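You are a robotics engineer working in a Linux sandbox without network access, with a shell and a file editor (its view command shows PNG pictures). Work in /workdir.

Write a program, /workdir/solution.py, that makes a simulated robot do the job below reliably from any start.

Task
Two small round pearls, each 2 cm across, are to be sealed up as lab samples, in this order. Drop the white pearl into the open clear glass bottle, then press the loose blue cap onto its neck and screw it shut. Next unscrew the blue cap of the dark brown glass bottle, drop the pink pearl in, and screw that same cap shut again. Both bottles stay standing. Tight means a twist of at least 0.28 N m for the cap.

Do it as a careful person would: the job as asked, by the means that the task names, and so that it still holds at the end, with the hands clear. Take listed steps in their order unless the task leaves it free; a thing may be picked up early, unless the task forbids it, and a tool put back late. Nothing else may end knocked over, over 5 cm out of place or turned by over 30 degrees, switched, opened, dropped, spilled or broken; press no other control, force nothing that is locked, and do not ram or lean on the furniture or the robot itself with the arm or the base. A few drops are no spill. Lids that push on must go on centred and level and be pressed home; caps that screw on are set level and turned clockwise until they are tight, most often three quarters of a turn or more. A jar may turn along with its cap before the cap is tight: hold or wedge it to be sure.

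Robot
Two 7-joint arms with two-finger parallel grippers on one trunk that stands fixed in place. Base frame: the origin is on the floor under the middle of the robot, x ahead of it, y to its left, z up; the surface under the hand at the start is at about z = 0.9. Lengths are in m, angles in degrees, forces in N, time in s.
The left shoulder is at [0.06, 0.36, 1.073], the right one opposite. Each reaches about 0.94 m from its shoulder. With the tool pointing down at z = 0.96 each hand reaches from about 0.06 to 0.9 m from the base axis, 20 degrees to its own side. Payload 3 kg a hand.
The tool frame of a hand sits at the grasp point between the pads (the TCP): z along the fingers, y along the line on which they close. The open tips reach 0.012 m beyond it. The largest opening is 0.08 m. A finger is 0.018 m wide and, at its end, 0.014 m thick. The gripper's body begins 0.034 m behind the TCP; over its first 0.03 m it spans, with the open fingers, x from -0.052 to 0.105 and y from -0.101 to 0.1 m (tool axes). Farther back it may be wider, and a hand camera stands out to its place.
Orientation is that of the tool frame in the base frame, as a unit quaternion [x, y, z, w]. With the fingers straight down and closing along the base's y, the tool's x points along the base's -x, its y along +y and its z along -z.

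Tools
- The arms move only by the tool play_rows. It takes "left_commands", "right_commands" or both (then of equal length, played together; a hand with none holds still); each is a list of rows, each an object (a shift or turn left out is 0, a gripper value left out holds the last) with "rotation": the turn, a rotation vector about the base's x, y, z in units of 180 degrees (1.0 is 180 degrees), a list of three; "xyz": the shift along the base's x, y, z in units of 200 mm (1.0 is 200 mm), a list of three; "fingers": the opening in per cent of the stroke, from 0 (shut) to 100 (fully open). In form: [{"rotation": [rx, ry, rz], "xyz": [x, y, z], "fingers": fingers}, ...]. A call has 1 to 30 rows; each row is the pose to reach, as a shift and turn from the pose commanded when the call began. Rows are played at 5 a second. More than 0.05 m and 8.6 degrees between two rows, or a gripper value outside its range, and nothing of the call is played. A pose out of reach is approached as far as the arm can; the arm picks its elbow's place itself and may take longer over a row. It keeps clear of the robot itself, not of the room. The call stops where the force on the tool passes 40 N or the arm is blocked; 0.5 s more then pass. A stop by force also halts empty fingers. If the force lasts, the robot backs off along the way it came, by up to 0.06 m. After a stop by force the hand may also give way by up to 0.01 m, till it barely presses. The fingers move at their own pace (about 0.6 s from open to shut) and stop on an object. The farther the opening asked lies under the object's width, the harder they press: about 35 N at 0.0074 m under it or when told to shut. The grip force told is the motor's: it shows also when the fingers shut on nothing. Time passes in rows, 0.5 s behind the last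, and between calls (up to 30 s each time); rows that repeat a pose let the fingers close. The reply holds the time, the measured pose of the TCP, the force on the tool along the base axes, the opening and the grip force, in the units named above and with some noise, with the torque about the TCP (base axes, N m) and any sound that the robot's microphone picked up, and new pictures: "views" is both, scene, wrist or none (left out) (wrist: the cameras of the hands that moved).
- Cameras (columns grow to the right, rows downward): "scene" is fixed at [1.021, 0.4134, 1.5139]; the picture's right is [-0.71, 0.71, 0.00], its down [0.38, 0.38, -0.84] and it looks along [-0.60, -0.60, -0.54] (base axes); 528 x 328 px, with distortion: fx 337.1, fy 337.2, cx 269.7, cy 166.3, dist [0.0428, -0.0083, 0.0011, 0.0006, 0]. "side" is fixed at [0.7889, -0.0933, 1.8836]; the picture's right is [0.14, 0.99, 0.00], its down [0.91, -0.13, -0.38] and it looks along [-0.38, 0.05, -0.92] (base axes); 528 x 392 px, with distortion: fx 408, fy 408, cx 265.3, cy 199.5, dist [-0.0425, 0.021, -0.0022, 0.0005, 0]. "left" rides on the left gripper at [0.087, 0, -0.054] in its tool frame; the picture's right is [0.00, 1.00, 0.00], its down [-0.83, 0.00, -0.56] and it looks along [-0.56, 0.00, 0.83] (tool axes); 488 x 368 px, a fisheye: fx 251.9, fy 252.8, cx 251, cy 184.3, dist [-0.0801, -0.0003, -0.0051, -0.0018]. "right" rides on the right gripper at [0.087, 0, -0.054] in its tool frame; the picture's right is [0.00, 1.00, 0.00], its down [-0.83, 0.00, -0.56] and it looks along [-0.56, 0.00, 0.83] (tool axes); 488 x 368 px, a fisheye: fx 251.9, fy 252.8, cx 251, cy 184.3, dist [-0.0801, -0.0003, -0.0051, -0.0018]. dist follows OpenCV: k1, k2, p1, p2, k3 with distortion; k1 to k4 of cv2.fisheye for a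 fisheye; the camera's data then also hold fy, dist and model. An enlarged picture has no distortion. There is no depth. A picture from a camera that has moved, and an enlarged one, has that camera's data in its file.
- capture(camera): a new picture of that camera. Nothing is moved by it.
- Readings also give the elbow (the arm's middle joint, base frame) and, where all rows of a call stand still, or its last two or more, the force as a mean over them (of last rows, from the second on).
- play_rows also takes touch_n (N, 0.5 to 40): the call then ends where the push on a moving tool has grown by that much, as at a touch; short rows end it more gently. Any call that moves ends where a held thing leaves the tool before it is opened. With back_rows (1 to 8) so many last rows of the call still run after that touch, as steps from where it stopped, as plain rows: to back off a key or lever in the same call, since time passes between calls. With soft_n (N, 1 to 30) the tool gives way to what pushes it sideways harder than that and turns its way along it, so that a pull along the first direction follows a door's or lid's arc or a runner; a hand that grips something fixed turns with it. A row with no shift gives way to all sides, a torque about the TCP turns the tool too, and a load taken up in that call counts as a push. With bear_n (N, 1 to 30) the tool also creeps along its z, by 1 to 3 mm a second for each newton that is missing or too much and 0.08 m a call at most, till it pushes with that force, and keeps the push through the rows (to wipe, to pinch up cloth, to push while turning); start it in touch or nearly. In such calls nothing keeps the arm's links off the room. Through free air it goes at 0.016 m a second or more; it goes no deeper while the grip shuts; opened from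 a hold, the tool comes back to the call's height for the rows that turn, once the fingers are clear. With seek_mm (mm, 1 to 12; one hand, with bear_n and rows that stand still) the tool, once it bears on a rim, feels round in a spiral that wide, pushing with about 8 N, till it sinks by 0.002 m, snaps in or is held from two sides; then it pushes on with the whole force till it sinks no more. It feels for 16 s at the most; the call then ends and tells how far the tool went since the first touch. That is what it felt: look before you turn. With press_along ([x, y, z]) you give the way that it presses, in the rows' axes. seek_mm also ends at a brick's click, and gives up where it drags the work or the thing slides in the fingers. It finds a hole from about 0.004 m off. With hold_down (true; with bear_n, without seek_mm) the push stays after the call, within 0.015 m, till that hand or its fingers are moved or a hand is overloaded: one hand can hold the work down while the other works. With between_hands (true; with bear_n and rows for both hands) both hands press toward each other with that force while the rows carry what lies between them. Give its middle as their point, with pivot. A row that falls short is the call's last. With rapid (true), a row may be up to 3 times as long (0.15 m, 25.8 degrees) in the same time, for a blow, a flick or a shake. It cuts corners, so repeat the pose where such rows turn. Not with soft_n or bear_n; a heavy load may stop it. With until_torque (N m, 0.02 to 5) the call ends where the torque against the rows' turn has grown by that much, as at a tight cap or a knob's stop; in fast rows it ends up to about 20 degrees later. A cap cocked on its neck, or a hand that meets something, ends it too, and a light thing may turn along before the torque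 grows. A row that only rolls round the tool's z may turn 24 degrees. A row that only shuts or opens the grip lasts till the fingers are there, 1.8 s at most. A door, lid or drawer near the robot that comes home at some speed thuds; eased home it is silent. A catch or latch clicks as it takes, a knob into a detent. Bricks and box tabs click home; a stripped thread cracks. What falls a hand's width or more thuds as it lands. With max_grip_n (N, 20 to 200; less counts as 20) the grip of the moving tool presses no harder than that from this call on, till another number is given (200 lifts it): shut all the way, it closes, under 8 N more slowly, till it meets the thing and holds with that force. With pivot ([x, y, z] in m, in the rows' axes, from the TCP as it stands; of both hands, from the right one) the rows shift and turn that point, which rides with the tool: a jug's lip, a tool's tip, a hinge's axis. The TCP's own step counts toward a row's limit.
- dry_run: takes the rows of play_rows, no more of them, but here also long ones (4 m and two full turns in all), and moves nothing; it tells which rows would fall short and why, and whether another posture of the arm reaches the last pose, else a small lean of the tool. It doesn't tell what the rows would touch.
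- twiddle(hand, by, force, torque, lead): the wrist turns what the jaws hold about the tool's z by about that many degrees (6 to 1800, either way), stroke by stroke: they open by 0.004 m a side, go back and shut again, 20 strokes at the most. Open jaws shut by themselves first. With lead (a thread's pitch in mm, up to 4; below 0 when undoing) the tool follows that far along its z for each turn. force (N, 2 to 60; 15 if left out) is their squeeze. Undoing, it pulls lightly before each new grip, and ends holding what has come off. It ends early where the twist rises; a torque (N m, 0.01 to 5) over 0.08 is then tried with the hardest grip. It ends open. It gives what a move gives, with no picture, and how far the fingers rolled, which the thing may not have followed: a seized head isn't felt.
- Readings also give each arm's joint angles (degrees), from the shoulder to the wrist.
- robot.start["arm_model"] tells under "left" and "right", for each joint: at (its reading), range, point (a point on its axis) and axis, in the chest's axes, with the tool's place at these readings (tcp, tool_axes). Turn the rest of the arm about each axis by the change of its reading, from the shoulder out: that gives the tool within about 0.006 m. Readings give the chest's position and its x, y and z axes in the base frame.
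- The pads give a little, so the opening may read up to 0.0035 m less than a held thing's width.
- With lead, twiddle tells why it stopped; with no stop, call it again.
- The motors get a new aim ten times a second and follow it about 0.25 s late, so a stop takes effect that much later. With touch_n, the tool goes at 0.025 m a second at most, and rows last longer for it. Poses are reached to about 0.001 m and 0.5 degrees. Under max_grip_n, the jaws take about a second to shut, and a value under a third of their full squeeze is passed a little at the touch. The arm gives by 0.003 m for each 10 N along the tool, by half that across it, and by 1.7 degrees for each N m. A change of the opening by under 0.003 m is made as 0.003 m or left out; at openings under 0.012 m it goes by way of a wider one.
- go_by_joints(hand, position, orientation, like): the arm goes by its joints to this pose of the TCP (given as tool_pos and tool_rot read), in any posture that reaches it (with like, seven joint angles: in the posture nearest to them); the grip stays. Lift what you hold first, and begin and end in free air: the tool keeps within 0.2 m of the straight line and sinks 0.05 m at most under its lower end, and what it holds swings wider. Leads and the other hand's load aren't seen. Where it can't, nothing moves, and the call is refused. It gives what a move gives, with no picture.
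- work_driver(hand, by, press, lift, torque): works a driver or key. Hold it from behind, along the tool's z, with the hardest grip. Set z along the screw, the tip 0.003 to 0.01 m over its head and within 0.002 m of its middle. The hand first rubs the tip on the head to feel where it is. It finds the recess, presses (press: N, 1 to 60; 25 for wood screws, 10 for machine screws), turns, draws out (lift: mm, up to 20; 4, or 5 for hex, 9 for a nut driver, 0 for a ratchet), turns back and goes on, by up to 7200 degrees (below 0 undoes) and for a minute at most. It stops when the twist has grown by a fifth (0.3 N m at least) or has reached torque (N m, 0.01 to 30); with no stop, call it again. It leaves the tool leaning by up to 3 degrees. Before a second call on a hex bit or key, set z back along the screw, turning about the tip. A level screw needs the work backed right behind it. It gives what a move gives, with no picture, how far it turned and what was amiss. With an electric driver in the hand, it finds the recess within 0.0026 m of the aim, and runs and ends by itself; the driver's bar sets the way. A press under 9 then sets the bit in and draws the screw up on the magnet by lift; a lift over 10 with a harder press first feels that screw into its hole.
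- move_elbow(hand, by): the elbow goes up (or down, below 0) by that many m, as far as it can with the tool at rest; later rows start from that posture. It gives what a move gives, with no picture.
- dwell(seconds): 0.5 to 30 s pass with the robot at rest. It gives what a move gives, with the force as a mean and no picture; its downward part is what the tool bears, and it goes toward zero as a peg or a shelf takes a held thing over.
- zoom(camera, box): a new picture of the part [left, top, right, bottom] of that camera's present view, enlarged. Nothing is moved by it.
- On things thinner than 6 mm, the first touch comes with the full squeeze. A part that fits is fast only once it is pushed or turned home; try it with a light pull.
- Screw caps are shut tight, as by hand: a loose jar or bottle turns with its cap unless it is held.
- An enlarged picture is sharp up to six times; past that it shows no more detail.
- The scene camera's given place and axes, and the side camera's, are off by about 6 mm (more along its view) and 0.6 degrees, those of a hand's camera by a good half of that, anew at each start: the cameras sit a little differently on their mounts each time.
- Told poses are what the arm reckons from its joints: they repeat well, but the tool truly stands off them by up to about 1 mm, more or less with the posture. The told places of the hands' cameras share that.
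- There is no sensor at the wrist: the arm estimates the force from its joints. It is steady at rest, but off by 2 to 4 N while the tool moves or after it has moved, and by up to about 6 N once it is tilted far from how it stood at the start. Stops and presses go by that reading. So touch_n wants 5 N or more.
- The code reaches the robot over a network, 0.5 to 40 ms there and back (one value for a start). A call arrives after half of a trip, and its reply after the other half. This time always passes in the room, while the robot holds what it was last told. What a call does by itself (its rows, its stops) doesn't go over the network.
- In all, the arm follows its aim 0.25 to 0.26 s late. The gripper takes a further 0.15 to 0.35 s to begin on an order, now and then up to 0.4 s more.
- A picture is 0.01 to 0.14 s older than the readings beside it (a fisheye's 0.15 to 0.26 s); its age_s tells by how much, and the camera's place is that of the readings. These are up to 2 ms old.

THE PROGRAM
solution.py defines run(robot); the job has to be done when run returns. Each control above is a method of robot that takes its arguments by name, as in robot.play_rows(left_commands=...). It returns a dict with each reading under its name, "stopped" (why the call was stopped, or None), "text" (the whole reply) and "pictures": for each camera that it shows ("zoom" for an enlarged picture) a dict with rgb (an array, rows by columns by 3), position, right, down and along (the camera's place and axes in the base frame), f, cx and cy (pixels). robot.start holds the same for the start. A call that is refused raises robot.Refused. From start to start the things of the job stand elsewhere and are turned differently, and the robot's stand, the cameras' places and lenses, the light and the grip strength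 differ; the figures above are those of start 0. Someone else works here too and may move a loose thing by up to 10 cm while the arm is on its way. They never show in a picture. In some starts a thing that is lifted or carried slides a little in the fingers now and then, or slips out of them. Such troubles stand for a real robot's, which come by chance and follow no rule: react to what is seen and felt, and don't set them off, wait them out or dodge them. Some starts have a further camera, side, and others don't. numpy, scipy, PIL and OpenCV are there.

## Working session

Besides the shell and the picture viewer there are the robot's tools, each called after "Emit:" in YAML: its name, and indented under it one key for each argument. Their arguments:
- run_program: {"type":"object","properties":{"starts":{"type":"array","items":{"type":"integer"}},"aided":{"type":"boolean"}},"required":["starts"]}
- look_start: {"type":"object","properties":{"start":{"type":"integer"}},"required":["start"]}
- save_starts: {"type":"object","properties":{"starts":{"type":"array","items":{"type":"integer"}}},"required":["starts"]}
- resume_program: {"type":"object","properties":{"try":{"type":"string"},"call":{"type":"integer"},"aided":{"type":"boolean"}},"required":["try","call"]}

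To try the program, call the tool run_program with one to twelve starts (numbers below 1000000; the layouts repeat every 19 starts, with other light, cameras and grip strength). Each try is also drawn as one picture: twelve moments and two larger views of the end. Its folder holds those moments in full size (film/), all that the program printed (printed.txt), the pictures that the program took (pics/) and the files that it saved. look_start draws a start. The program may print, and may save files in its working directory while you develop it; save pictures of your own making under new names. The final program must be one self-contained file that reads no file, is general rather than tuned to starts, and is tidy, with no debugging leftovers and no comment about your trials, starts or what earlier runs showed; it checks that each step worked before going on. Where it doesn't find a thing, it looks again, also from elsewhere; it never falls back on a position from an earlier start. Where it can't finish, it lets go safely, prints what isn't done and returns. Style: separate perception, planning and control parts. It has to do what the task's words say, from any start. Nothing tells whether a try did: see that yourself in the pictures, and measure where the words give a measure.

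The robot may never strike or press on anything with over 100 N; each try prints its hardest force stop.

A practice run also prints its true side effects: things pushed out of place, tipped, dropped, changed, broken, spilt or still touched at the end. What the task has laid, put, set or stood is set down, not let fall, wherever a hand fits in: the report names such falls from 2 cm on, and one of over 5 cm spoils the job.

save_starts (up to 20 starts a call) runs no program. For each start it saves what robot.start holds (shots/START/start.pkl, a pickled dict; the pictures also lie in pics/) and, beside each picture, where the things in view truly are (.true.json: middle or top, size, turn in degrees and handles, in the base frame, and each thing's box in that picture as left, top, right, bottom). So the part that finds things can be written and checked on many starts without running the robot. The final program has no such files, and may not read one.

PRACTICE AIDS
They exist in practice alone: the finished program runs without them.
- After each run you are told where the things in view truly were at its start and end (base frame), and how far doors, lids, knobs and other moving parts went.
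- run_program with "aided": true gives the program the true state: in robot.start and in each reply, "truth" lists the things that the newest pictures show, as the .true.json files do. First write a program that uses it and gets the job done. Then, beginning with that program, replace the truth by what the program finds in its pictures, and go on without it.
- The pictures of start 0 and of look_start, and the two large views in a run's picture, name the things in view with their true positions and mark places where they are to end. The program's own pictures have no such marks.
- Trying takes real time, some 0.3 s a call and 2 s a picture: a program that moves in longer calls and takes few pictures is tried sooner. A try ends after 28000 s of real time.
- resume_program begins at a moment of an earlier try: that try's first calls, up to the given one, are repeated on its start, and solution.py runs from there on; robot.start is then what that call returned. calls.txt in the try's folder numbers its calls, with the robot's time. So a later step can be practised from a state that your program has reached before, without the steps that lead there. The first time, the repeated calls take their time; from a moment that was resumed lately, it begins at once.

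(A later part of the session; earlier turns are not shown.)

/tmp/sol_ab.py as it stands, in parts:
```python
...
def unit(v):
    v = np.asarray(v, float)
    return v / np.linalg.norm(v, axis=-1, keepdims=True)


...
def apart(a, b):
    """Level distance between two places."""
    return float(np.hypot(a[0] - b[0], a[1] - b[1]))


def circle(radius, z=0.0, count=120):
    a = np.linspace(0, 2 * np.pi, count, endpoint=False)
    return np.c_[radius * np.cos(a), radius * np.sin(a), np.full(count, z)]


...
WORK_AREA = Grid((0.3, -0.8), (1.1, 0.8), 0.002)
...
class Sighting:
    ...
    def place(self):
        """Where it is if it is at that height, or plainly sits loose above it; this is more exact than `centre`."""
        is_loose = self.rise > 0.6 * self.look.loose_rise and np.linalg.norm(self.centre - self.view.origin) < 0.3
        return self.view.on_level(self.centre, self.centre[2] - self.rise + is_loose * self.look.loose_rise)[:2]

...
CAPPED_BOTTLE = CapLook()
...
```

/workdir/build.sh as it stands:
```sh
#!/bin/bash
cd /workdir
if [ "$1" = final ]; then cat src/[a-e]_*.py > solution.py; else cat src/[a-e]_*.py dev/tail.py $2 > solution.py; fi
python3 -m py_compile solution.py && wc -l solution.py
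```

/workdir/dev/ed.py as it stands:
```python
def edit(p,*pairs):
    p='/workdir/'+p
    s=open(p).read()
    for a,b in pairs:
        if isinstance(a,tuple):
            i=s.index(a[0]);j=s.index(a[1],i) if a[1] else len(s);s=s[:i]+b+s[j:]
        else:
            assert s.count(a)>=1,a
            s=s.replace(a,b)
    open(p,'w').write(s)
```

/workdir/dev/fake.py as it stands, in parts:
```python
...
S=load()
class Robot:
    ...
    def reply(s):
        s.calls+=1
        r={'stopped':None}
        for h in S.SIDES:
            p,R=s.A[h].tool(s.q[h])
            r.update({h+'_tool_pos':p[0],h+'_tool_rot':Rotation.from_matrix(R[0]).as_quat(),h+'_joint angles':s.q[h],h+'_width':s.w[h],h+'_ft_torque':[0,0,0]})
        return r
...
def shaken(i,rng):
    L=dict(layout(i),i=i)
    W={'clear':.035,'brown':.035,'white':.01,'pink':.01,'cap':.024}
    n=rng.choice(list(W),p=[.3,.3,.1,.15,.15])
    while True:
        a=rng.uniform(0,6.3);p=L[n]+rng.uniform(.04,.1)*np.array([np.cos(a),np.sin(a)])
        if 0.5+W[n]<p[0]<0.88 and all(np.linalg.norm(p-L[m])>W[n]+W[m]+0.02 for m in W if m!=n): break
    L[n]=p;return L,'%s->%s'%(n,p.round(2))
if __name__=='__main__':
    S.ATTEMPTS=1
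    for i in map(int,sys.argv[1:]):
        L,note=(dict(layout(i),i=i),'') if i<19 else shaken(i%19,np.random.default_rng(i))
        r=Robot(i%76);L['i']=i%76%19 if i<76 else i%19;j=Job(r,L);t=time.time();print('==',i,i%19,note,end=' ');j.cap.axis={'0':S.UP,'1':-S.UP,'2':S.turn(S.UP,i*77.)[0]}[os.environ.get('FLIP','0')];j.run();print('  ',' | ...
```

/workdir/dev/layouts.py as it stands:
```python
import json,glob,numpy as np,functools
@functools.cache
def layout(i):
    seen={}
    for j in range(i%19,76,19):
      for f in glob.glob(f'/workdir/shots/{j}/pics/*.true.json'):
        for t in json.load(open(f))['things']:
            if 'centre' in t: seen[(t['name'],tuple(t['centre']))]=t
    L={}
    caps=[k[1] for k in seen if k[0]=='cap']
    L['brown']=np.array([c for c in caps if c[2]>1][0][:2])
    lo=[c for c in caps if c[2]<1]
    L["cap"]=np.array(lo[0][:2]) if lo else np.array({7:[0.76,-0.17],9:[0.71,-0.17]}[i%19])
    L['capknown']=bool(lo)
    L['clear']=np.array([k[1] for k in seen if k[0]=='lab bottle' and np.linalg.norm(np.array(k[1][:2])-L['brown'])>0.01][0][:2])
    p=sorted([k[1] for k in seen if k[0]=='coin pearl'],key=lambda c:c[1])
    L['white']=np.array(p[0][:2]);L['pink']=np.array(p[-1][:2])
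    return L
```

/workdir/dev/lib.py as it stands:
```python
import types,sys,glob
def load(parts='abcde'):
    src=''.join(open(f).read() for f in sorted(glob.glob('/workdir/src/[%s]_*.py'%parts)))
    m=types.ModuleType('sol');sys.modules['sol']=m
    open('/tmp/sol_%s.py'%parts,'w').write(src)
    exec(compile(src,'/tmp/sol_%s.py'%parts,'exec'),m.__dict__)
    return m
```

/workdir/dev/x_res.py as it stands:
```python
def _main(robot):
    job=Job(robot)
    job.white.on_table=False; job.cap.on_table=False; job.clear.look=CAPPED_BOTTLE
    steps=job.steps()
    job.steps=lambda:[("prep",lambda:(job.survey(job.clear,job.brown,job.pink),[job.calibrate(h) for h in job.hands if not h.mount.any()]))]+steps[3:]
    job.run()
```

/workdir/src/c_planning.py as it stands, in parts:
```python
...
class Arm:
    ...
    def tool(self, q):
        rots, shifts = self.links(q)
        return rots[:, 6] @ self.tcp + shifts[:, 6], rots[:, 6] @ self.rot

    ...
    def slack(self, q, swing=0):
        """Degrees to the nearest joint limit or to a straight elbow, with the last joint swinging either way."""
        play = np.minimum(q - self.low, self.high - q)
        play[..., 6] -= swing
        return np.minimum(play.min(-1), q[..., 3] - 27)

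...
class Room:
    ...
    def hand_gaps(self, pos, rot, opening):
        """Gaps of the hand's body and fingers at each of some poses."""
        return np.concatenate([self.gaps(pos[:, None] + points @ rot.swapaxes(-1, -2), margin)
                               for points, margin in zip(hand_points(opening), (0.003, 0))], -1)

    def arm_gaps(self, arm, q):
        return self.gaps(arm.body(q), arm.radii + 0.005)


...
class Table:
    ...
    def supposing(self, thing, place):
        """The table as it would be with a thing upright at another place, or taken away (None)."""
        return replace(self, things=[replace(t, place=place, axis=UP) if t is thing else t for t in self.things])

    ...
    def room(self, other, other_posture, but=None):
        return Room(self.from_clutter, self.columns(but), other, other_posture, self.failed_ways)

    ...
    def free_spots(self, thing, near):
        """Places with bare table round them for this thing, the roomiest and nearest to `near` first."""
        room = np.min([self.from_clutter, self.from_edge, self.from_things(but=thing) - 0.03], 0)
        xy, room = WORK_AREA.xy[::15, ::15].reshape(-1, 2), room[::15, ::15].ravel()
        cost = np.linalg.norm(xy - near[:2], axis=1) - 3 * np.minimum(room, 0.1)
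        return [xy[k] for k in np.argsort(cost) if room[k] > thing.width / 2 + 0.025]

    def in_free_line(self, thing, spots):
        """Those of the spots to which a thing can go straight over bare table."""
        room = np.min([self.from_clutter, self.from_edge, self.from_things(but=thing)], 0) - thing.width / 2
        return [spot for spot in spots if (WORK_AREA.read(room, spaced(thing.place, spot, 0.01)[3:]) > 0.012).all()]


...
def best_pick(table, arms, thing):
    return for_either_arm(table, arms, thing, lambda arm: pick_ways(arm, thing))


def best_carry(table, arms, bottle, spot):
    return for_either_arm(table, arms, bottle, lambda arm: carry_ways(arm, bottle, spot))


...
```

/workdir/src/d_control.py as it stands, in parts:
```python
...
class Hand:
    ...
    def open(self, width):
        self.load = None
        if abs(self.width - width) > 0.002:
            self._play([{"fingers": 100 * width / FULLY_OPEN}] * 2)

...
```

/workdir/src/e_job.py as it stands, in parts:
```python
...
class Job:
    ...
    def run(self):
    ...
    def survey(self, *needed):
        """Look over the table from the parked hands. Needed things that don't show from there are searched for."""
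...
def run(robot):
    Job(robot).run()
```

View /workdir/runs/030_start50/film.png

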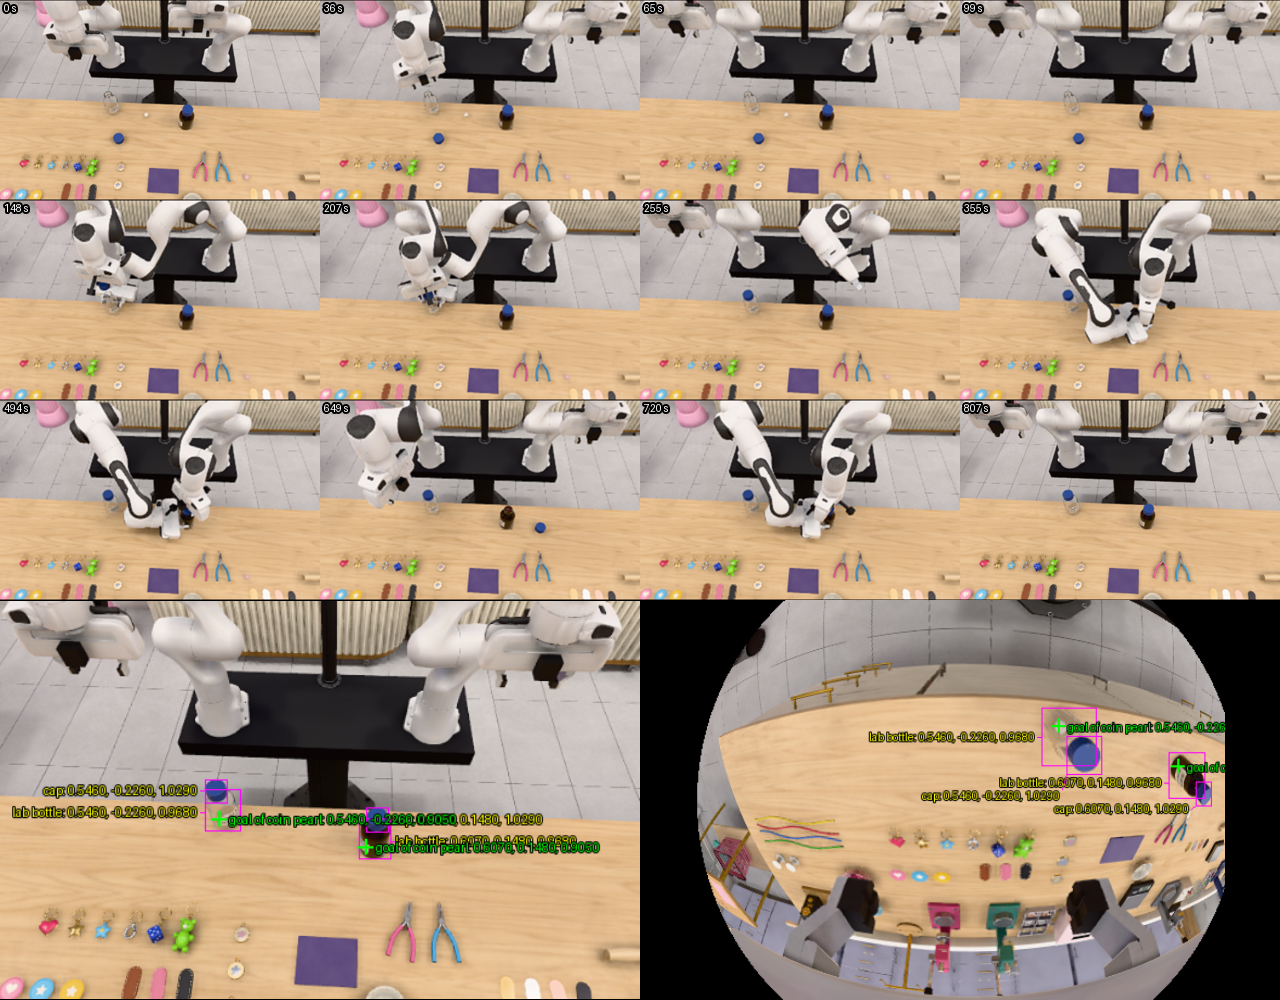

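```bash
cd /workdir && awk -F'[][ ]' '($2>=73 && $2<=85) || ($2>=103 && $2<=109)' runs/030_start50/log.txt | grep '\] pl' | cut -c1-200; echo; awk -F'[][ ]' '($2>=293 && $2<=315)' runs/027_start50/log.txt | grep '\] pl' | cut -c1-190; echo;  awk -F'[][ ]' '($2>=234 && $2<=240)' runs/030_start50/log.txt | grep '\] pl' | cut -c1-400
```

```text
[73 453s] pl l [0.6083, 0.1442, 1.0401] yaw -85.2 F [0.0, -1.0, 0.7] Tz -0.08 0.27 w 0.0596 g 0.1   {'touch_n': 10}   
[74 455s] pl l [0.6078, 0.144, 1.0404] yaw -120.0 F [0.2, 0.5, 0.2] Tz -0.05 0.26 w 0.0596 g 0.0      
[75 456s] pl l [0.6083, 0.1442, 1.0401] yaw -120.0 F [0.6, 0.8, -0.4] Tz -0.11 0.3 w 0.0469 g 38.8 in [0 0 7] t0 y-156   {'max_grip_n': 200}   
[76 459s] pl l [0.6082, 0.1439, 1.0406] yaw -52.0 F [3.3, 0.2, -0.5] Tz -1.34 1.4 w 0.0467 g 37.9 in [4 0 7] t0 y-136      
[77 460s] pl l [0.6082, 0.1438, 1.0406] yaw -49.9 F [0.9, -0.5, -0.9] Tz -0.13 -0.04 w 0.0598 g 0.1      
[78 462s] pl l [0.6077, 0.1452, 1.0398] yaw -120.1 F [0.3, -0.8, -0.7] Tz -0.07 -0.03 w 0.0598 g 0.1      
[79 464s] pl l [0.6078, 0.1454, 1.0398] yaw -119.6 F [-0.5, -0.1, -0.2] Tz -0.11 -0.05 w 0.0467 g 39.0 in [ 1 -1  7] t0 y-139   {'max_grip_n': 200}   
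[80 467s] pl l [0.6081, 0.1446, 1.0407] yaw -52.1 F [2.2, -0.5, -0.2] Tz -1.47 1.44 w 0.0467 g 38.7 in [4 0 7] t0 y-135      
[81 468s] pl l [0.6074, 0.1445, 1.0405] yaw -49.6 F [-0.1, 0.0, -1.2] Tz -0.05 0.16 w 0.0596 g 0.1      
[82 471s] pl l [0.608, 0.144, 1.0403] yaw -120.1 F [-0.1, 0.6, 0.0] Tz -0.07 0.18 w 0.0596 g 0.1      
[83 473s] pl l [0.6075, 0.1442, 1.0403] yaw -120.1 F [-1.8, 1.1, 0.1] Tz -0.03 0.1 w 0.0467 g 19.2 in [3 0 6] t0 y-139   {'max_grip_n': 20}   
[84 476s] pl l [0.6087, 0.1445, 1.041] yaw -51.3 F [1.3, -0.5, -1.8] Tz -0.72 0.74 w 0.0467 g 23.2 in [2 0 7] t0 y-137      
[85 477s] pl l [0.6076, 0.1443, 1.041] yaw -49.8 F [-0.6, -0.5, -0.1] Tz -0.13 0.17 w 0.0598 g 0.1      
[103 518s] pl l [0.6081, 0.1441, 1.0399] yaw -119.7 F [-0.6, 0.0, 0.5] Tz -0.1 0.03 w 0.0467 g 19.5 in [ 1 -1  6] t1 y-139   {'max_grip_n': 20}   
[104 521s] pl l [0.6082, 0.1442, 1.0408] yaw -51.2 F [-0.7, 1.1, 0.2] Tz -0.67 0.62 w 0.0469 g 19.4 in [1 0 7] t1 y-137      
[105 524s] pl l [0.608, 0.1444, 1.063] yaw -50.2 F [1.1, -1.9, -1.6] Tz -0.04 0.13 w 0.0469 g 19.4 in [0 0 7] t1 y-136   {'touch_n': 9}   
[106 525s] pl l [0.6086, 0.1442, 1.0698] yaw -50.2 F [-0.1, -0.5, 0.3] Tz -0.06 0.14 w 0.0469 g 19.9 in [0 1 7] t1 y-136      
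[107 526s] pl l [0.6074, 0.1442, 1.1162] yaw -50.2 F [0.0, 1.2, -0.4] Tz -0.16 0.13 w 0.0469 g 19.6 in [1 0 7] t1 y-136      

[293 411s] pl r [0.6091, 0.1447, 1.0365] yaw 125.1 F [-0.6, -0.3, 2.3] Tz -0.4 0.0 w 0.06 g 0.1   {'touch_n': 10}   
[294 411s] pl r [0.6091, 0.1447, 1.0357] yaw 125.5 F [0.0, 0.1, 0.3] Tz -0.39 -0.05 w 0.06 g 0.1      
[295 413s] pl r [0.6094, 0.1446, 1.0358] yaw 125.5 F [-0.1, 0.3, -0.1] Tz -0.4 -0.07 w 0.046 g 20.0 in [1 0 3] t0 y-156   {'max_grip_n': 20}   
[296 415s] pl r [0.6091, 0.1443, 1.0373] yaw 125.5 F [-0.3, -0.8, -3.1] Tz -0.46 -0.07 w 0.046 g 19.7 in [ 1 -1  2] t0 y-156   {'touch_n': 9}  STOP stopped in row 5 (right hand): the force o
[297 416s] pl r [0.6094, 0.1444, 1.0366] yaw 125.5 F [-0.6, -1.2, -0.9] Tz -0.48 -0.06 w 0.046 g 19.2 in [1 0 3] t0 y-156      
[298 417s] pl r [0.6095, 0.1443, 1.0365] yaw 125.5 F [-0.3, -0.9, -1.5] Tz -0.43 -0.07 w 0.06 g 0.0      
[299 418s] pl r [0.6085, 0.1444, 1.0349] yaw 89.8 F [0.0, -0.4, -0.4] Tz -0.44 -0.08 w 0.06 g 0.0      
[300 419s] pl r [0.6086, 0.1444, 1.0369] yaw 90.5 F [-0.2, -1.6, -0.6] Tz -0.45 -0.1 w 0.06 g 0.1      
[301 420s] pl r [0.6088, 0.1445, 1.0369] yaw 90.5 F [0.0, -1.4, -0.5] Tz -0.44 -0.1 w 0.0467 g 39.4 in [1 0 2] t1 y-157   {'max_grip_n': 200}   
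[302 423s] pl r [0.6102, 0.1433, 1.0385] yaw 158.1 F [4.7, 0.0, 2.0] Tz 0.9 -1.5 w 0.0467 g 39.1 in [-3  1  4] t5 y-134      
[303 426s] pl r [0.6108, 0.1427, 1.0385] yaw 156.7 F [0.3, -1.0, -0.5] Tz -0.46 -0.04 w 0.0596 g 0.1      
[304 428s] pl r [0.6072, 0.1465, 1.0346] yaw 90.1 F [-0.3, 0.1, 1.7] Tz -0.45 -0.03 w 0.0596 g 0.1      
[305 428s] pl r [0.6095, 0.1437, 1.0369] yaw 90.3 F [-0.2, 0.9, 0.0] Tz -0.43 -0.1 w 0.0596 g 0.1      
[306 429s] pl r [0.6088, 0.1445, 1.0356] yaw 90.3 F [-0.6, 0.5, 0.0] Tz -0.43 -0.06 w 0.0596 g 0.0      
[307 431s] pl r [0.6087, 0.1446, 1.0355] yaw 90.3 F [-0.2, 1.0, 0.5] Tz -0.39 -0.1 w 0.046 g 38.9 in [0 0 0] t4 y-136   {'max_grip_n': 200}   
[308 434s] pl r [0.6031, 0.1469, 1.0375] yaw 160.0 F [-15.2, -3.4, 3.9] Tz 0.1 -0.45 w 0.0382 g 37.6 in [21  1  2] t5 y-135      
[309 437s] pl r [0.5996, 0.1466, 1.0368] yaw 159.1 F [0.7, 0.0, 0.2] Tz -0.52 -0.1 w 0.06 g 0.0      
[310 439s] pl r [0.6181, 0.1429, 1.0356] yaw 91.3 F [-0.2, -1.0, -0.2] Tz -0.51 -0.02 w 0.06 g 0.2      
[311 440s] pl r [0.61, 0.1437, 1.0351] yaw 90.4 F [0.9, -1.2, 0.1] Tz -0.54 0.0 w 0.06 g 0.1      
[312 440s] pl r [0.6083, 0.1444, 1.0365] yaw 89.9 F [2.1, -1.2, -0.3] Tz -0.5 -0.02 w 0.0603 g 0.3      
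[313 443s] pl r [0.6106, 0.1443, 1.0365] yaw 89.9 F [7.3, 0.9, 0.0] Tz -0.55 0.05 w 0.0453 g 19.7 in [8 0 3] t2 y-137   {'max_grip_n': 20}   
[314 447s] pl r [0.6021, 0.1487, 1.0401] yaw 159.9 F [0.9, 0.6, 0.8] Tz -0.43 0.06 w 0.0 g 30.4     STOP stopped in row 12 (right hand): the held thing left the tool; the commanded pose is n
[315 449s] pl r [0.6027, 0.1481, 1.0402] yaw 159.9 F [0.9, -0.1, -0.6] Tz -0.52 0.04 w 0.04 g 0.1      

[234 702s] pl l [0.6069, 0.1536, 1.0657] yaw -85.2 F [-0.1, -0.6, 0.4] Tz -0.07 0.07 w 0.0467 g 19.5 in [-3  0  7] t1 y-156      
[235 702s] pl l [0.607, 0.1526, 1.0657] yaw -85.5 F [-0.1, 0.5, -0.6] Tz -0.01 0.11 w 0.0467 g 19.3 in [-3  0  7] t1 y-157      
[236 705s] pl l [0.6074, 0.1522, 1.0554] yaw -85.5 F [-3.1, 0.4, 9.8] Tz -0.11 0.06 w 0.0467 g 19.7 in [-2  0  6] t0 y-157   {'bear_n': 12}   
[237 710s] pl l [0.6071, 0.151, 1.0412] yaw -85.4 F [2.2, 0.8, 1.2] Tz -0.06 0.03 w 0.046 g 17.0 in [-3  0  8] t0 y-158   {'bear_n': 12, 'seek_mm': 5}  STOP stopped in row 12 (left hand): it sank and bears again, or is held from two sides; the commanded pose is now the measured one 
[238 711s] pl l [0.607, 0.151, 1.0411] yaw -85.4 F [1.7, 1.0, 0.4] Tz -0.07 0.03 w 0.06 g 0.1      
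[239 712s] pl l [0.6069, 0.1506, 1.0403] yaw -85.4 F [0.8, -0.1, -0.9] Tz -0.06 0.03 w 0.06 g 0.1      
[240 713s] pl l [0.6073, 0.1501, 1.0399] yaw -50.4 F [-0.1, 1.1, -0.4] Tz -0.01 0.03 w 0.06 g 0.0      
```

```bash
cd /workdir && grep '<< calibrate' runs/027_start50/log.txt && python3 - <<'E'
import re
m=[re.findall(r'-?\d+\.\d*',l.split('calibrate')[1]) for l in open('/workdir/runs/027_start50/log.txt') if '<< calibrate' in l]
open('/workdir/dev/x_res.py','w').write('''def _main(robot):
    job=Job(robot)
    job.white.on_table=False; job.cap.on_table=False; job.clear.look=CAPPED_BOTTLE
    for h,m in zip(job.hands,%r): h.mount=np.r_[np.array(m[:3])/1000,np.radians(m[3:])]
    steps=job.steps()
    job.steps=lambda:[("prep",lambda:job.survey(job.clear,job.brown,job.pink))]+steps[3:4]
    job.run()
'''%[[float(x) for x in r] for r in m])
E
./build.sh dev dev/x_res.py
```

```text
[30 30s] << calibrate [-1.5 -1.7 -1. ] [0.05 0.16 0.08]
[49 53s] << calibrate [-2.3 -1.9  2. ] [-0.07  0.33  0.19]
1831 solution.py
```

Emit:
resume_program:
  try: "027_start50"
  call: 258
  aided: true

```text
start 50: the program ran to its end; ended at 537 s after 92 calls; force stops 0; side effects: none; picture: runs/031_start50/film.png
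truly, at the start (base frame, m): coin pearl middle [0.572, -0.054, 0.906], turned 172.0 degrees; lab bottle top [0.547, -0.226, 0.905], turned 134.0 degrees; lab bottle middle [0.547, -0.226, 0.968], turned 134.0 degrees; lab bottle middle [0.611, 0.144, 0.968], turned 8.0 degrees; coin pearl middle [0.852, 0.401, 0.906], turned 149.0 degrees; lab bottle top [0.611, 0.144, 0.905], turned 8.0 degrees; cap middle [0.611, 0.144, 1.029], turned 8.0 degrees; cap middle [0.71, -0.17, 0.913], turned 90.0 degrees
truly, at the end (base frame, m): lab bottle top [0.546, -0.226, 0.905], turned 132.0 degrees; lab bottle middle [0.546, -0.226, 0.968], turned 132.0 degrees; lab bottle middle [0.608, 0.143, 0.968], turned 9.0 degrees; coin pearl middle [0.852, 0.401, 0.906], turned 149.0 degrees; lab bottle top [0.608, 0.143, 0.905], turned 9.0 degrees; cap middle [0.546, -0.226, 1.029], turned -160.0 degrees; cap middle [0.63, 0.31, 0.913], turned 36.0 degrees
truly, parts that move: flat-nose pliers moving handle turns from 0 (shut) to 30 (open) degrees: 5 at the start, 5 to 5 on the way, 5 at the end; round-nose pliers moving handle turns from 0 (shut) to 30 (open) degrees: 5 at the start, 5 to 5 on the way, 5 at the end
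Both pearls are sealed in their bottles.
calls 90 robot time 536.6 real 361
```

```bash
cd /workdir && grep 'PRINT\|<< regrip\|take_off\|see capped.*range 0.1[0-4]\|STOP\|inhand\|<< tighten' runs/031_start50/log.txt | cut -c1-190; grep -v '\] pl\|\] go' runs/031_start50/log.txt | tail -5 | cut -c1-150; awk -F'[][ ]' '($2>=36 && $2<=62)' runs/031_start50/log.txt | grep '\] pl' | grep ' in ' | grep -v max_grip | cut -c1-160
```

```text
[31 409s] see capped exp [0.6079 0.144 ] range 0.13 [0.6081 0.1436] dz 5.0 sh 1.00  true [0.608, 0.144, 1.034] tilt 1 ERR [ 0.1 -0.4]
[31 409s] >> take_off left brown bottle
[32 409s] see capped exp [0.6081 0.1436] range 0.13 [0.6081 0.1436] dz 5.0 sh 1.00  true [0.608, 0.144, 1.034] tilt 1 ERR [ 0.1 -0.4]
[35 414s] << regrip idle 0.00 [('cap', [0.608, 0.144, 1.034], -155.0, 1), ('lab', [0.608, 0.144, 0.968], 9.0, 1)]
[39 423s] << regrip idle -0.03 [('cap', [0.608, 0.144, 1.033], 134.0, 0), ('lab', [0.609, 0.144, 0.968], 9.0, 0)]
[43 431s] << regrip idle -0.10 [('cap', [0.608, 0.144, 1.034], -156.0, 0), ('lab', [0.608, 0.144, 0.968], 9.0, 0)]
[47 439s] << regrip idle -0.09 [('cap', [0.608, 0.144, 1.034], -85.0, 0), ('lab', [0.608, 0.144, 0.968], 9.0, 0)]
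[51 448s] << regrip idle -0.08 [('cap', [0.608, 0.144, 1.034], -15.0, 0), ('lab', [0.608, 0.144, 0.968], 9.0, 0)]
[55 456s] << regrip idle -0.06 [('cap', [0.608, 0.144, 1.034], 55.0, 0), ('lab', [0.608, 0.144, 0.968], 9.0, 0)]
[59 465s] << regrip idle -0.11 [('cap', [0.608, 0.144, 1.034], 125.0, 0), ('lab', [0.608, 0.144, 0.968], 9.0, 0)]
[63 473s] << regrip idle -0.05 [('cap', [0.608, 0.144, 1.034], -164.0, 0), ('lab', [0.608, 0.144, 0.968], 9.0, 0)]
[67 481s] << regrip idle -0.10 [('cap', [0.608, 0.144, 1.034], -94.0, 0), ('lab', [0.608, 0.144, 0.968], 9.0, 0)]
[74 490s] inhand True [-0.3  0.5  6.8] tilt 0.1 true [0. 0. 7.] tilt 0
[78 517s] pl l [0.6302, 0.3096, 0.92] yaw 30.4 F [-1.8, -0.8, 1.5] Tz -0.01 0.07 w 0.0467 g 19.3 in [0 0 7] t0 y36   {'touch_n': 7}  STOP stopped in row 19 (left hand): the force on the tool
[90 537s] PRINT Both pearls are sealed in their bottles.
[73 490s] see mouth exp [0.6081 0.1436] range 0.16 [0.6088 0.144 ] dz 0.4 sh 0.91  true [0.608, 0.144, 0.968] tilt 0 ERR [ 0.8 -0. ]
[73 490s] >> put_down left
[74 490s] inhand True [-0.3  0.5  6.8] tilt 0.1 true [0. 0. 7.] tilt 0
[82 524s] >> let_go
[90 537s] PRINT Both pearls are sealed in their bottles.
[36 419s] pl l [0.6082, 0.1435, 1.0398] yaw -100.0 F [-0.6, 0.7, -1.2] Tz -0.06 -0.12 w 0.0462 g 19.4 in [0 0 7] t0 y134   {'until_torque': 0.35}   
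[40 426s] pl l [0.6084, 0.143, 1.0411] yaw -29.8 F [-0.5, -0.2, 2.6] Tz -0.22 0.16 w 0.0462 g 38.9 in [1 1 8] t0 y-156      
[44 434s] pl l [0.6082, 0.1441, 1.0404] yaw -29.8 F [-0.4, -1.6, -1.6] Tz -0.04 0.13 w 0.0465 g 38.8 in [0 0 6] t0 y-85      
[48 442s] pl l [0.6085, 0.1432, 1.0406] yaw -30.3 F [-0.5, 0.3, 0.9] Tz -0.04 0.12 w 0.0469 g 19.7 in [1 0 7] t0 y-15      
[52 451s] pl l [0.6081, 0.1435, 1.0406] yaw -29.7 F [0.3, 0.3, 0.1] Tz -0.08 0.1 w 0.0467 g 19.7 in [0 0 7] t0 y55      
[56 459s] pl l [0.6079, 0.1436, 1.0409] yaw -30.4 F [0.1, -0.2, -0.3] Tz -0.04 0.09 w 0.0462 g 19.4 in [0 0 7] t0 y125      
[60 468s] pl l [0.6081, 0.1433, 1.0404] yaw -29.7 F [0.6, 0.7, -0.5] Tz -0.02 0.07 w 0.0467 g 19.6 in [0 1 6] t0 y-165      
```

```bash
cd /workdir/dev && PYTHONPATH=. python3 - <<'E'
from ed import edit
edit('dev/fake.py',("h+'_ft_torque':[0,0,0]}","h+'_ft_torque':[0,0,0],h+'_grasp_force':20}"),
("""    n=rng.choice(list(W),p=[.3,.3,.1,.15,.15])
    while True:
        a=rng.uniform(0,6.3);p=L[n]+rng.uniform(.04,.1)*np.array([np.cos(a),np.sin(a)])
        if 0.5+W[n]<p[0]<0.88 and all(np.linalg.norm(p-L[m])>W[n]+W[m]+0.02 for m in W if m!=n): break
""","""    n=rng.choice(list(W),p=[.3,.3,.1,.15,.15])
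    while not os.environ.get('NEAR'):
        a=rng.uniform(0,6.3);p=L[n]+rng.uniform(.04,.1)*np.array([np.cos(a),np.sin(a)])
        if 0.5+W[n]<p[0]<0.88 and all(np.linalg.norm(p-L[m])>W[n]+W[m]+0.02 for m in W if m!=n): break
    if os.environ.get('NEAR'):
        n=rng.choice(['white','pink','cap'],p=[.25,.25,.5]);b=rng.choice(['clear','brown'])
        while True:
            a=rng.uniform(0,6.3);p=L[b]+(W[n]+W[b]+rng.uniform(0.002,.03))*np.array([np.cos(a),np.sin(a)])
            if 0.5+W[n]<p[0]<0.88 and all(np.linalg.norm(p-L[m])>W[n]+W[m]+0.002 for m in W if m!=n): break
"""),
("    S.ATTEMPTS=1","    S.ATTEMPTS=2"))
E
(NEAR=1 timeout 560 python3 fake.py 100 102 104 106 108 110 112 114 116 118 > /tmp/f1.txt 2>&1 &) ; NEAR=1 timeout 560 python3 fake.py 101 103 105 107 109 111 113 115 117 119 > /tmp/f2.txt 2>&1; sleep 3; cat /tmp/f1.txt /tmp/f2.txt | cut -c1-420
```

```text
== 100 5 cap->[ 0.68 -0.  ] Trying to screw the loose cap onto the clear bottle: neither hand gets at the cap.
Trying to screw the loose cap onto the clear bottle: neither hand gets at the cap.
Not done: screw the loose cap onto the clear bottle; unscrew the brown bottle's cap; drop the pink pearl into the brown bottle; screw the brown bottle shut again; put back the bottles that had to be moved.
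    t 54
== 102 7 cap->[0.72 0.03] Trying to screw the loose cap onto the clear bottle: neither hand gets at the cap.
Trying to screw the loose cap onto the clear bottle: neither hand gets at the cap.
Not done: screw the loose cap onto the clear bottle; unscrew the brown bottle's cap; drop the pink pearl into the brown bottle; screw the brown bottle shut again; put back the bottles that had to be moved.
    t 60
== 104 9 cap->[ 0.67 -0.03] Both pearls are sealed in their bottles.
   CARRY clear [ 0.62 -0.08]->[ 0.6  -0.14] (0s) | r:clear az-130 t85 c8.0 h47 a16/147 | r:brown az-105 t85 c6.2 h26 a16/25 | put [0.6  0.25] lean 0 | r:brown az-95 t85 c9.3 h24 a16/42 | CARRY clear [ 0.6  -0.14]->[ 0.62 -0.08] (0s) t 66
== 106 11 white->[ 0.64 -0.06] Both pearls are sealed in their bottles.
   r:white az-149 t44 c13.0 | l:clear az-175 t85 c8.4 h44 a16/36 | l:brown az75 t85 c5.4 h29 a16/89 | put [ 0.57 -0.02] lean 0 | l:brown az75 t85 c7.8 h29 a16/89 t 32
== 108 13 cap->[ 0.62 -0.27] Both pearls are sealed in their bottles.
   CARRY clear [ 0.55 -0.3 ]->[ 0.6  -0.41] (0s) | r:clear az0 t0 c7.1 | CARRY clear [ 0.6  -0.41]->[ 0.6  -0.38] (0s) | put [ 0.75 -0.29] lean 0 | l:clear az145 t85 c8.1 h97 a16/95 | r:brown az-69 t85 c5.3 h39 a16/28 | put [0.63 0.16] lean 0 | r:brown az-69 t85 c7.1 h39 a16/28 | CARRY clear [ 0.6  -0.38]->[ 0.56 -0.31] (0s) t 149
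== 110 15 cap->[0.58 0.01] Trying to screw the loose cap onto the clear bottle: neither hand gets at the cap.
Trying to screw the loose cap onto the clear bottle: neither hand gets at the cap.
Not done: screw the loose cap onto the clear bottle; unscrew the brown bottle's cap; drop the pink pearl into the brown bottle; screw the brown bottle shut again; put back the bottles that had to be moved.
    t 10
== 112 17 cap->[0.64 0.22] Trying to put back the bottles that had to be moved: no free path was found for the right arm.
While letting go: no free path was found for the right arm.
While letting go: no free path was found for the right arm.
While letting go: no free path was found for the right arm.
While letting go: no free path was found for the right arm.
While letting go: no free path was found for the right arm.
While letting go: no free path was found for the right arm.
Both pearls are sealed in their bottles.
   CARRY brown [0.57 0.21]->[0.57 0.1 ] (0s) | put [ 0.63 -0.05] lean 0 | l:clear az165 t85 c8.2 h90 a16/147 | l:brown az115 t85 c5.5 h57 a16/144 | put [ 0.63 -0.05] lean 0 | l:brown az115 t85 c7.5 h57 a16/144 t 61
== 114 0 white->[ 0.62 -0.15] Both pearls are sealed in their bottles.
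   r:clear az30 t0 c6.1 | CARRY clear [ 0.64 -0.08]->[ 0.69 -0.05] (0s) | l:clear az85 t85 c9.3 h8 a16/18 | l:brown az65 t85 c5.1 h80 a16/106 | put [ 0.57 -0.02] lean 0 | l:brown az70 t85 c8.2 h67 a16/127 | CARRY clear [ 0.69 -0.05]->[ 0.64 -0.08] (0s) t 55
== 116 2 cap->[ 0.66 -0.23] Both pearls are sealed in their bottles.
   CARRY clear [ 0.58 -0.21]->[ 0.57 -0.14] (0s) | l:clear az180 t85 c9.5 h39 a16/134 | l:brown az100 t85 c5.8 h44 a16/120 | put [ 0.75 -0.2 ] lean 0 | l:brown az100 t85 c7.8 h44 a16/120 | CARRY clear [ 0.57 -0.14]->[ 0.59 -0.21] (0s) t 32
== 101 6 pink->[ 0.6 -0.1] Trying to put back the bottles that had to be moved: the clear bottle is not where it stood.
Trying to put back the bottles that had to be moved: the clear bottle is not where it stood.
Not done: put back the bottles that had to be moved.
   l:clear az105 t85 c8.1 h31 a16/130 | l:brown az95 t85 c6.1 h16 a16/24 | put [ 0.6  -0.23] lean 0 | l:clear az-45 t0 c9.4 | CARRY clear [ 0.53 -0.07]->[0.63 0.07] (0s) | put [ 0.6  -0.26] lean 0 | l:brown az-149 t85 c13.9 h13 a14/75 t 103
== 103 8 white->[0.62 0.13] Both pearls are sealed in their bottles.
   l:brown az-14 t0 c6.4 | CARRY brown [0.57 0.19]->[0.57 0.25] (0s) | l:clear az180 t85 c8.9 h57 a16/117 | r:brown az-95 t85 c5.5 h51 a16/28 | put [0.66 0.4 ] lean 0 | r:brown az-95 t85 c7.1 h51 a16/28 | CARRY brown [0.57 0.25]->[0.57 0.19] (0s) t 74
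== 105 10 cap->[0.59 0.35] Both pearls are sealed in their bottles.
   r:white az135 t15 c5.8 | CARRY brown [0.57 0.27]->[0.6  0.22] (0s) | r:clear az-64 t85 c8.8 h7 a16/69 | r:brown az-85 t85 c6.2 h115 a16/33 | put [0.72 0.34] lean 0 | l:pink  az30 t15 c9.6 | r:brown az-85 t85 c8.1 h102 a16/33 | CARRY brown [0.6  0.22]->[0.57 0.27] (0s) t 64
== 107 12 pink->[0.61 0.08] Both pearls are sealed in their bottles.
   l:clear az170 t85 c8.0 h122 a16/228 | l:brown az125 t85 c5.8 h43 a16/136 | put [ 0.66 -0.05] lean 0 | l:brown az-30 t0 c6.3 | CARRY brown [0.61 0.14]->[0.63 0.22] (0s) | r:brown az-170 t85 c8.9 h112 a16/167 | CARRY brown [0.63 0.22]->[0.61 0.14] (0s) t 47
== 109 14 cap->[ 0.56 -0.03] Both pearls are sealed in their bottles.
   CARRY clear [ 0.54 -0.09]->[ 0.6  -0.17] (0s) | r:clear az-120 t85 c8.7 h26 a16/120 | r:brown az-50 t85 c5.6 h19 a16/61 | put [0.69 0.28] lean 0 | r:brown az-64 t85 c9.9 h16 a16/45 | CARRY clear [ 0.6  -0.17]->[ 0.55 -0.11] (0s) t 65
== 111 16 white->[ 0.65 -0.11] Both pearls are sealed in their bottles.
   r:brown az75 t0 c6.7 | CARRY brown [ 0.69 -0.05]->[ 0.75 -0.05] (0s) | l:clear az115 t85 c7.9 h56 a16/124 | l:brown az-160 t85 c10.3 h6 a11/19 | put [ 0.63 -0.29] lean 0 | l:pink  az44 t0 c6.3 | l:brown az-30 t15 c2.5 | l:brown az-160 t85 c12.0 h6 a11/19 | CARRY brown [ 0.75 -0.05]->[ 0.69 -0.05] (0s) t 56
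== 113 18 white->[0.59 0.04] Trying to drop the white pearl into the clear bottle: neither hand gets at the white pearl.
Trying to drop the white pearl into the clear bottle: neither hand gets at the white pearl.
Not done: drop the white pearl into the clear bottle; screw the loose cap onto the clear bottle; unscrew the brown bottle's cap; drop the pink pearl into the brown bottle; screw the brown bottle shut again; put back the bottles that had to be moved.
    t 9
== 115 1 cap->[0.69 0.03] Both pearls are sealed in their bottles.
   l:clear az0 t0 c7.1 | CARRY clear [0.66 0.09]->[0.63 0.28] (0s) | l:clear az-14 t0 c12.0 | CARRY clear [0.63 0.28]->[0.6  0.34] (0s) | r:clear az-165 t85 c10.2 h28 a7/20 | r:brown az-64 t85 c5.8 h19 a16/41 | put [0.66 0.22] lean 0 | r:brown az-75 t85 c9.3 h12 a16/77 | CARRY clear [0.6  0.34]->[0.66 0.09] (0s) t 105
```

```bash
cd /workdir/dev && cat > t13.py <<'E'
import os;os.environ['NEAR']='1'
from fake import *
i=113
L,note=shaken(i%19,np.random.default_rng(i));r=Robot(i%76);L['i']=i%19;j=Job(r,L)
T=j.table;b=j.brown;t=j.white
print({x.name:x.place.round(3) for x in T.things})
near=b.place+0.03*S.unit(b.place-t.place)
sp=[s for s in T.free_spots(b,near) if S.apart(s,b.place)>0.025]
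print(len(sp),np.round(sp[:10],2).tolist())
fl=T.in_free_line(b,sp);print(len(fl),np.round(fl[:10],2).tolist())
for s in fl[:6]: print(s,S.best_carry(T,j.arms,b,s) is not None,S.best_pick(T.supposing(b,s),j.arms,t) is not None)
import cv2
im=np.dstack([(T.from_clutter>0)*255]*3).astype(np.uint8);im[T.from_edge==0]=(120,60,60)
for x in T.things: cv2.circle(im,tuple(((x.place-S.WORK_AREA.low)/0.002).astype(int)[::-1].tolist()),int(x.width/0.004),(0,0,255),1)
cv2.imwrite('/tmp/show.png',im[::-1,::-1])
E
python3 t13.py
```

```text
{'clear bottle': array([ 0.742, -0.034]), 'brown bottle': array([0.639, 0.076]), 'cap': array([ 0.71, -0.22]), 'white pearl': array([0.593, 0.037]), 'pink pearl': array([0.8  , 0.485])}
343 [[0.78, 0.13], [0.75, 0.13], [0.63, 0.22], [0.69, 0.22], [0.6, 0.22], [0.66, 0.22], [0.66, 0.25], [0.6, 0.19], [0.69, 0.25], [0.63, 0.25]]
0 []
```

```bash
cd /workdir/dev && cat > t14.py <<'E'
import os;os.environ['NEAR']='1'
from fake import *
i=112
L,note=shaken(i%19,np.random.default_rng(i));r=Robot(i%76);L['i']=i%19;j=Job(r,L)
R=S.route
def route(arm,room,start,goal,opening):
    x=R(arm,room,start,goal,opening)
    if x is None:
        q=np.array([start,goal]);print('NOROUTE',arm.side,start.round(),goal.round(),arm.slack(q),arm.tool(q)[0].round(3),np.c_[room.hand_gaps(*arm.tool(q),opening),room.arm_gaps(arm,q)].round(3));os._exit(0)
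    return x
S.route=route;S.ATTEMPTS=1
j.run()
E
python3 -u t14.py
```

```text
NOROUTE right [ 48.  67.  -3.  17.   3. 110.   3.] [ -5. -21.   0. 103.   0.  98.  -5.] [-10.40020339  70.57049734] [[ 0.555  0.181  1.022]
 [ 0.48  -0.396  1.323]] [[ 0.148 -0.002  0.261    inf  0.108  0.006  0.376    inf  0.108  0.057
   0.166    inf]
 [ 0.455  0.311  0.536    inf  0.411  0.279  0.597    inf  0.108  0.38
   0.463    inf]]
```

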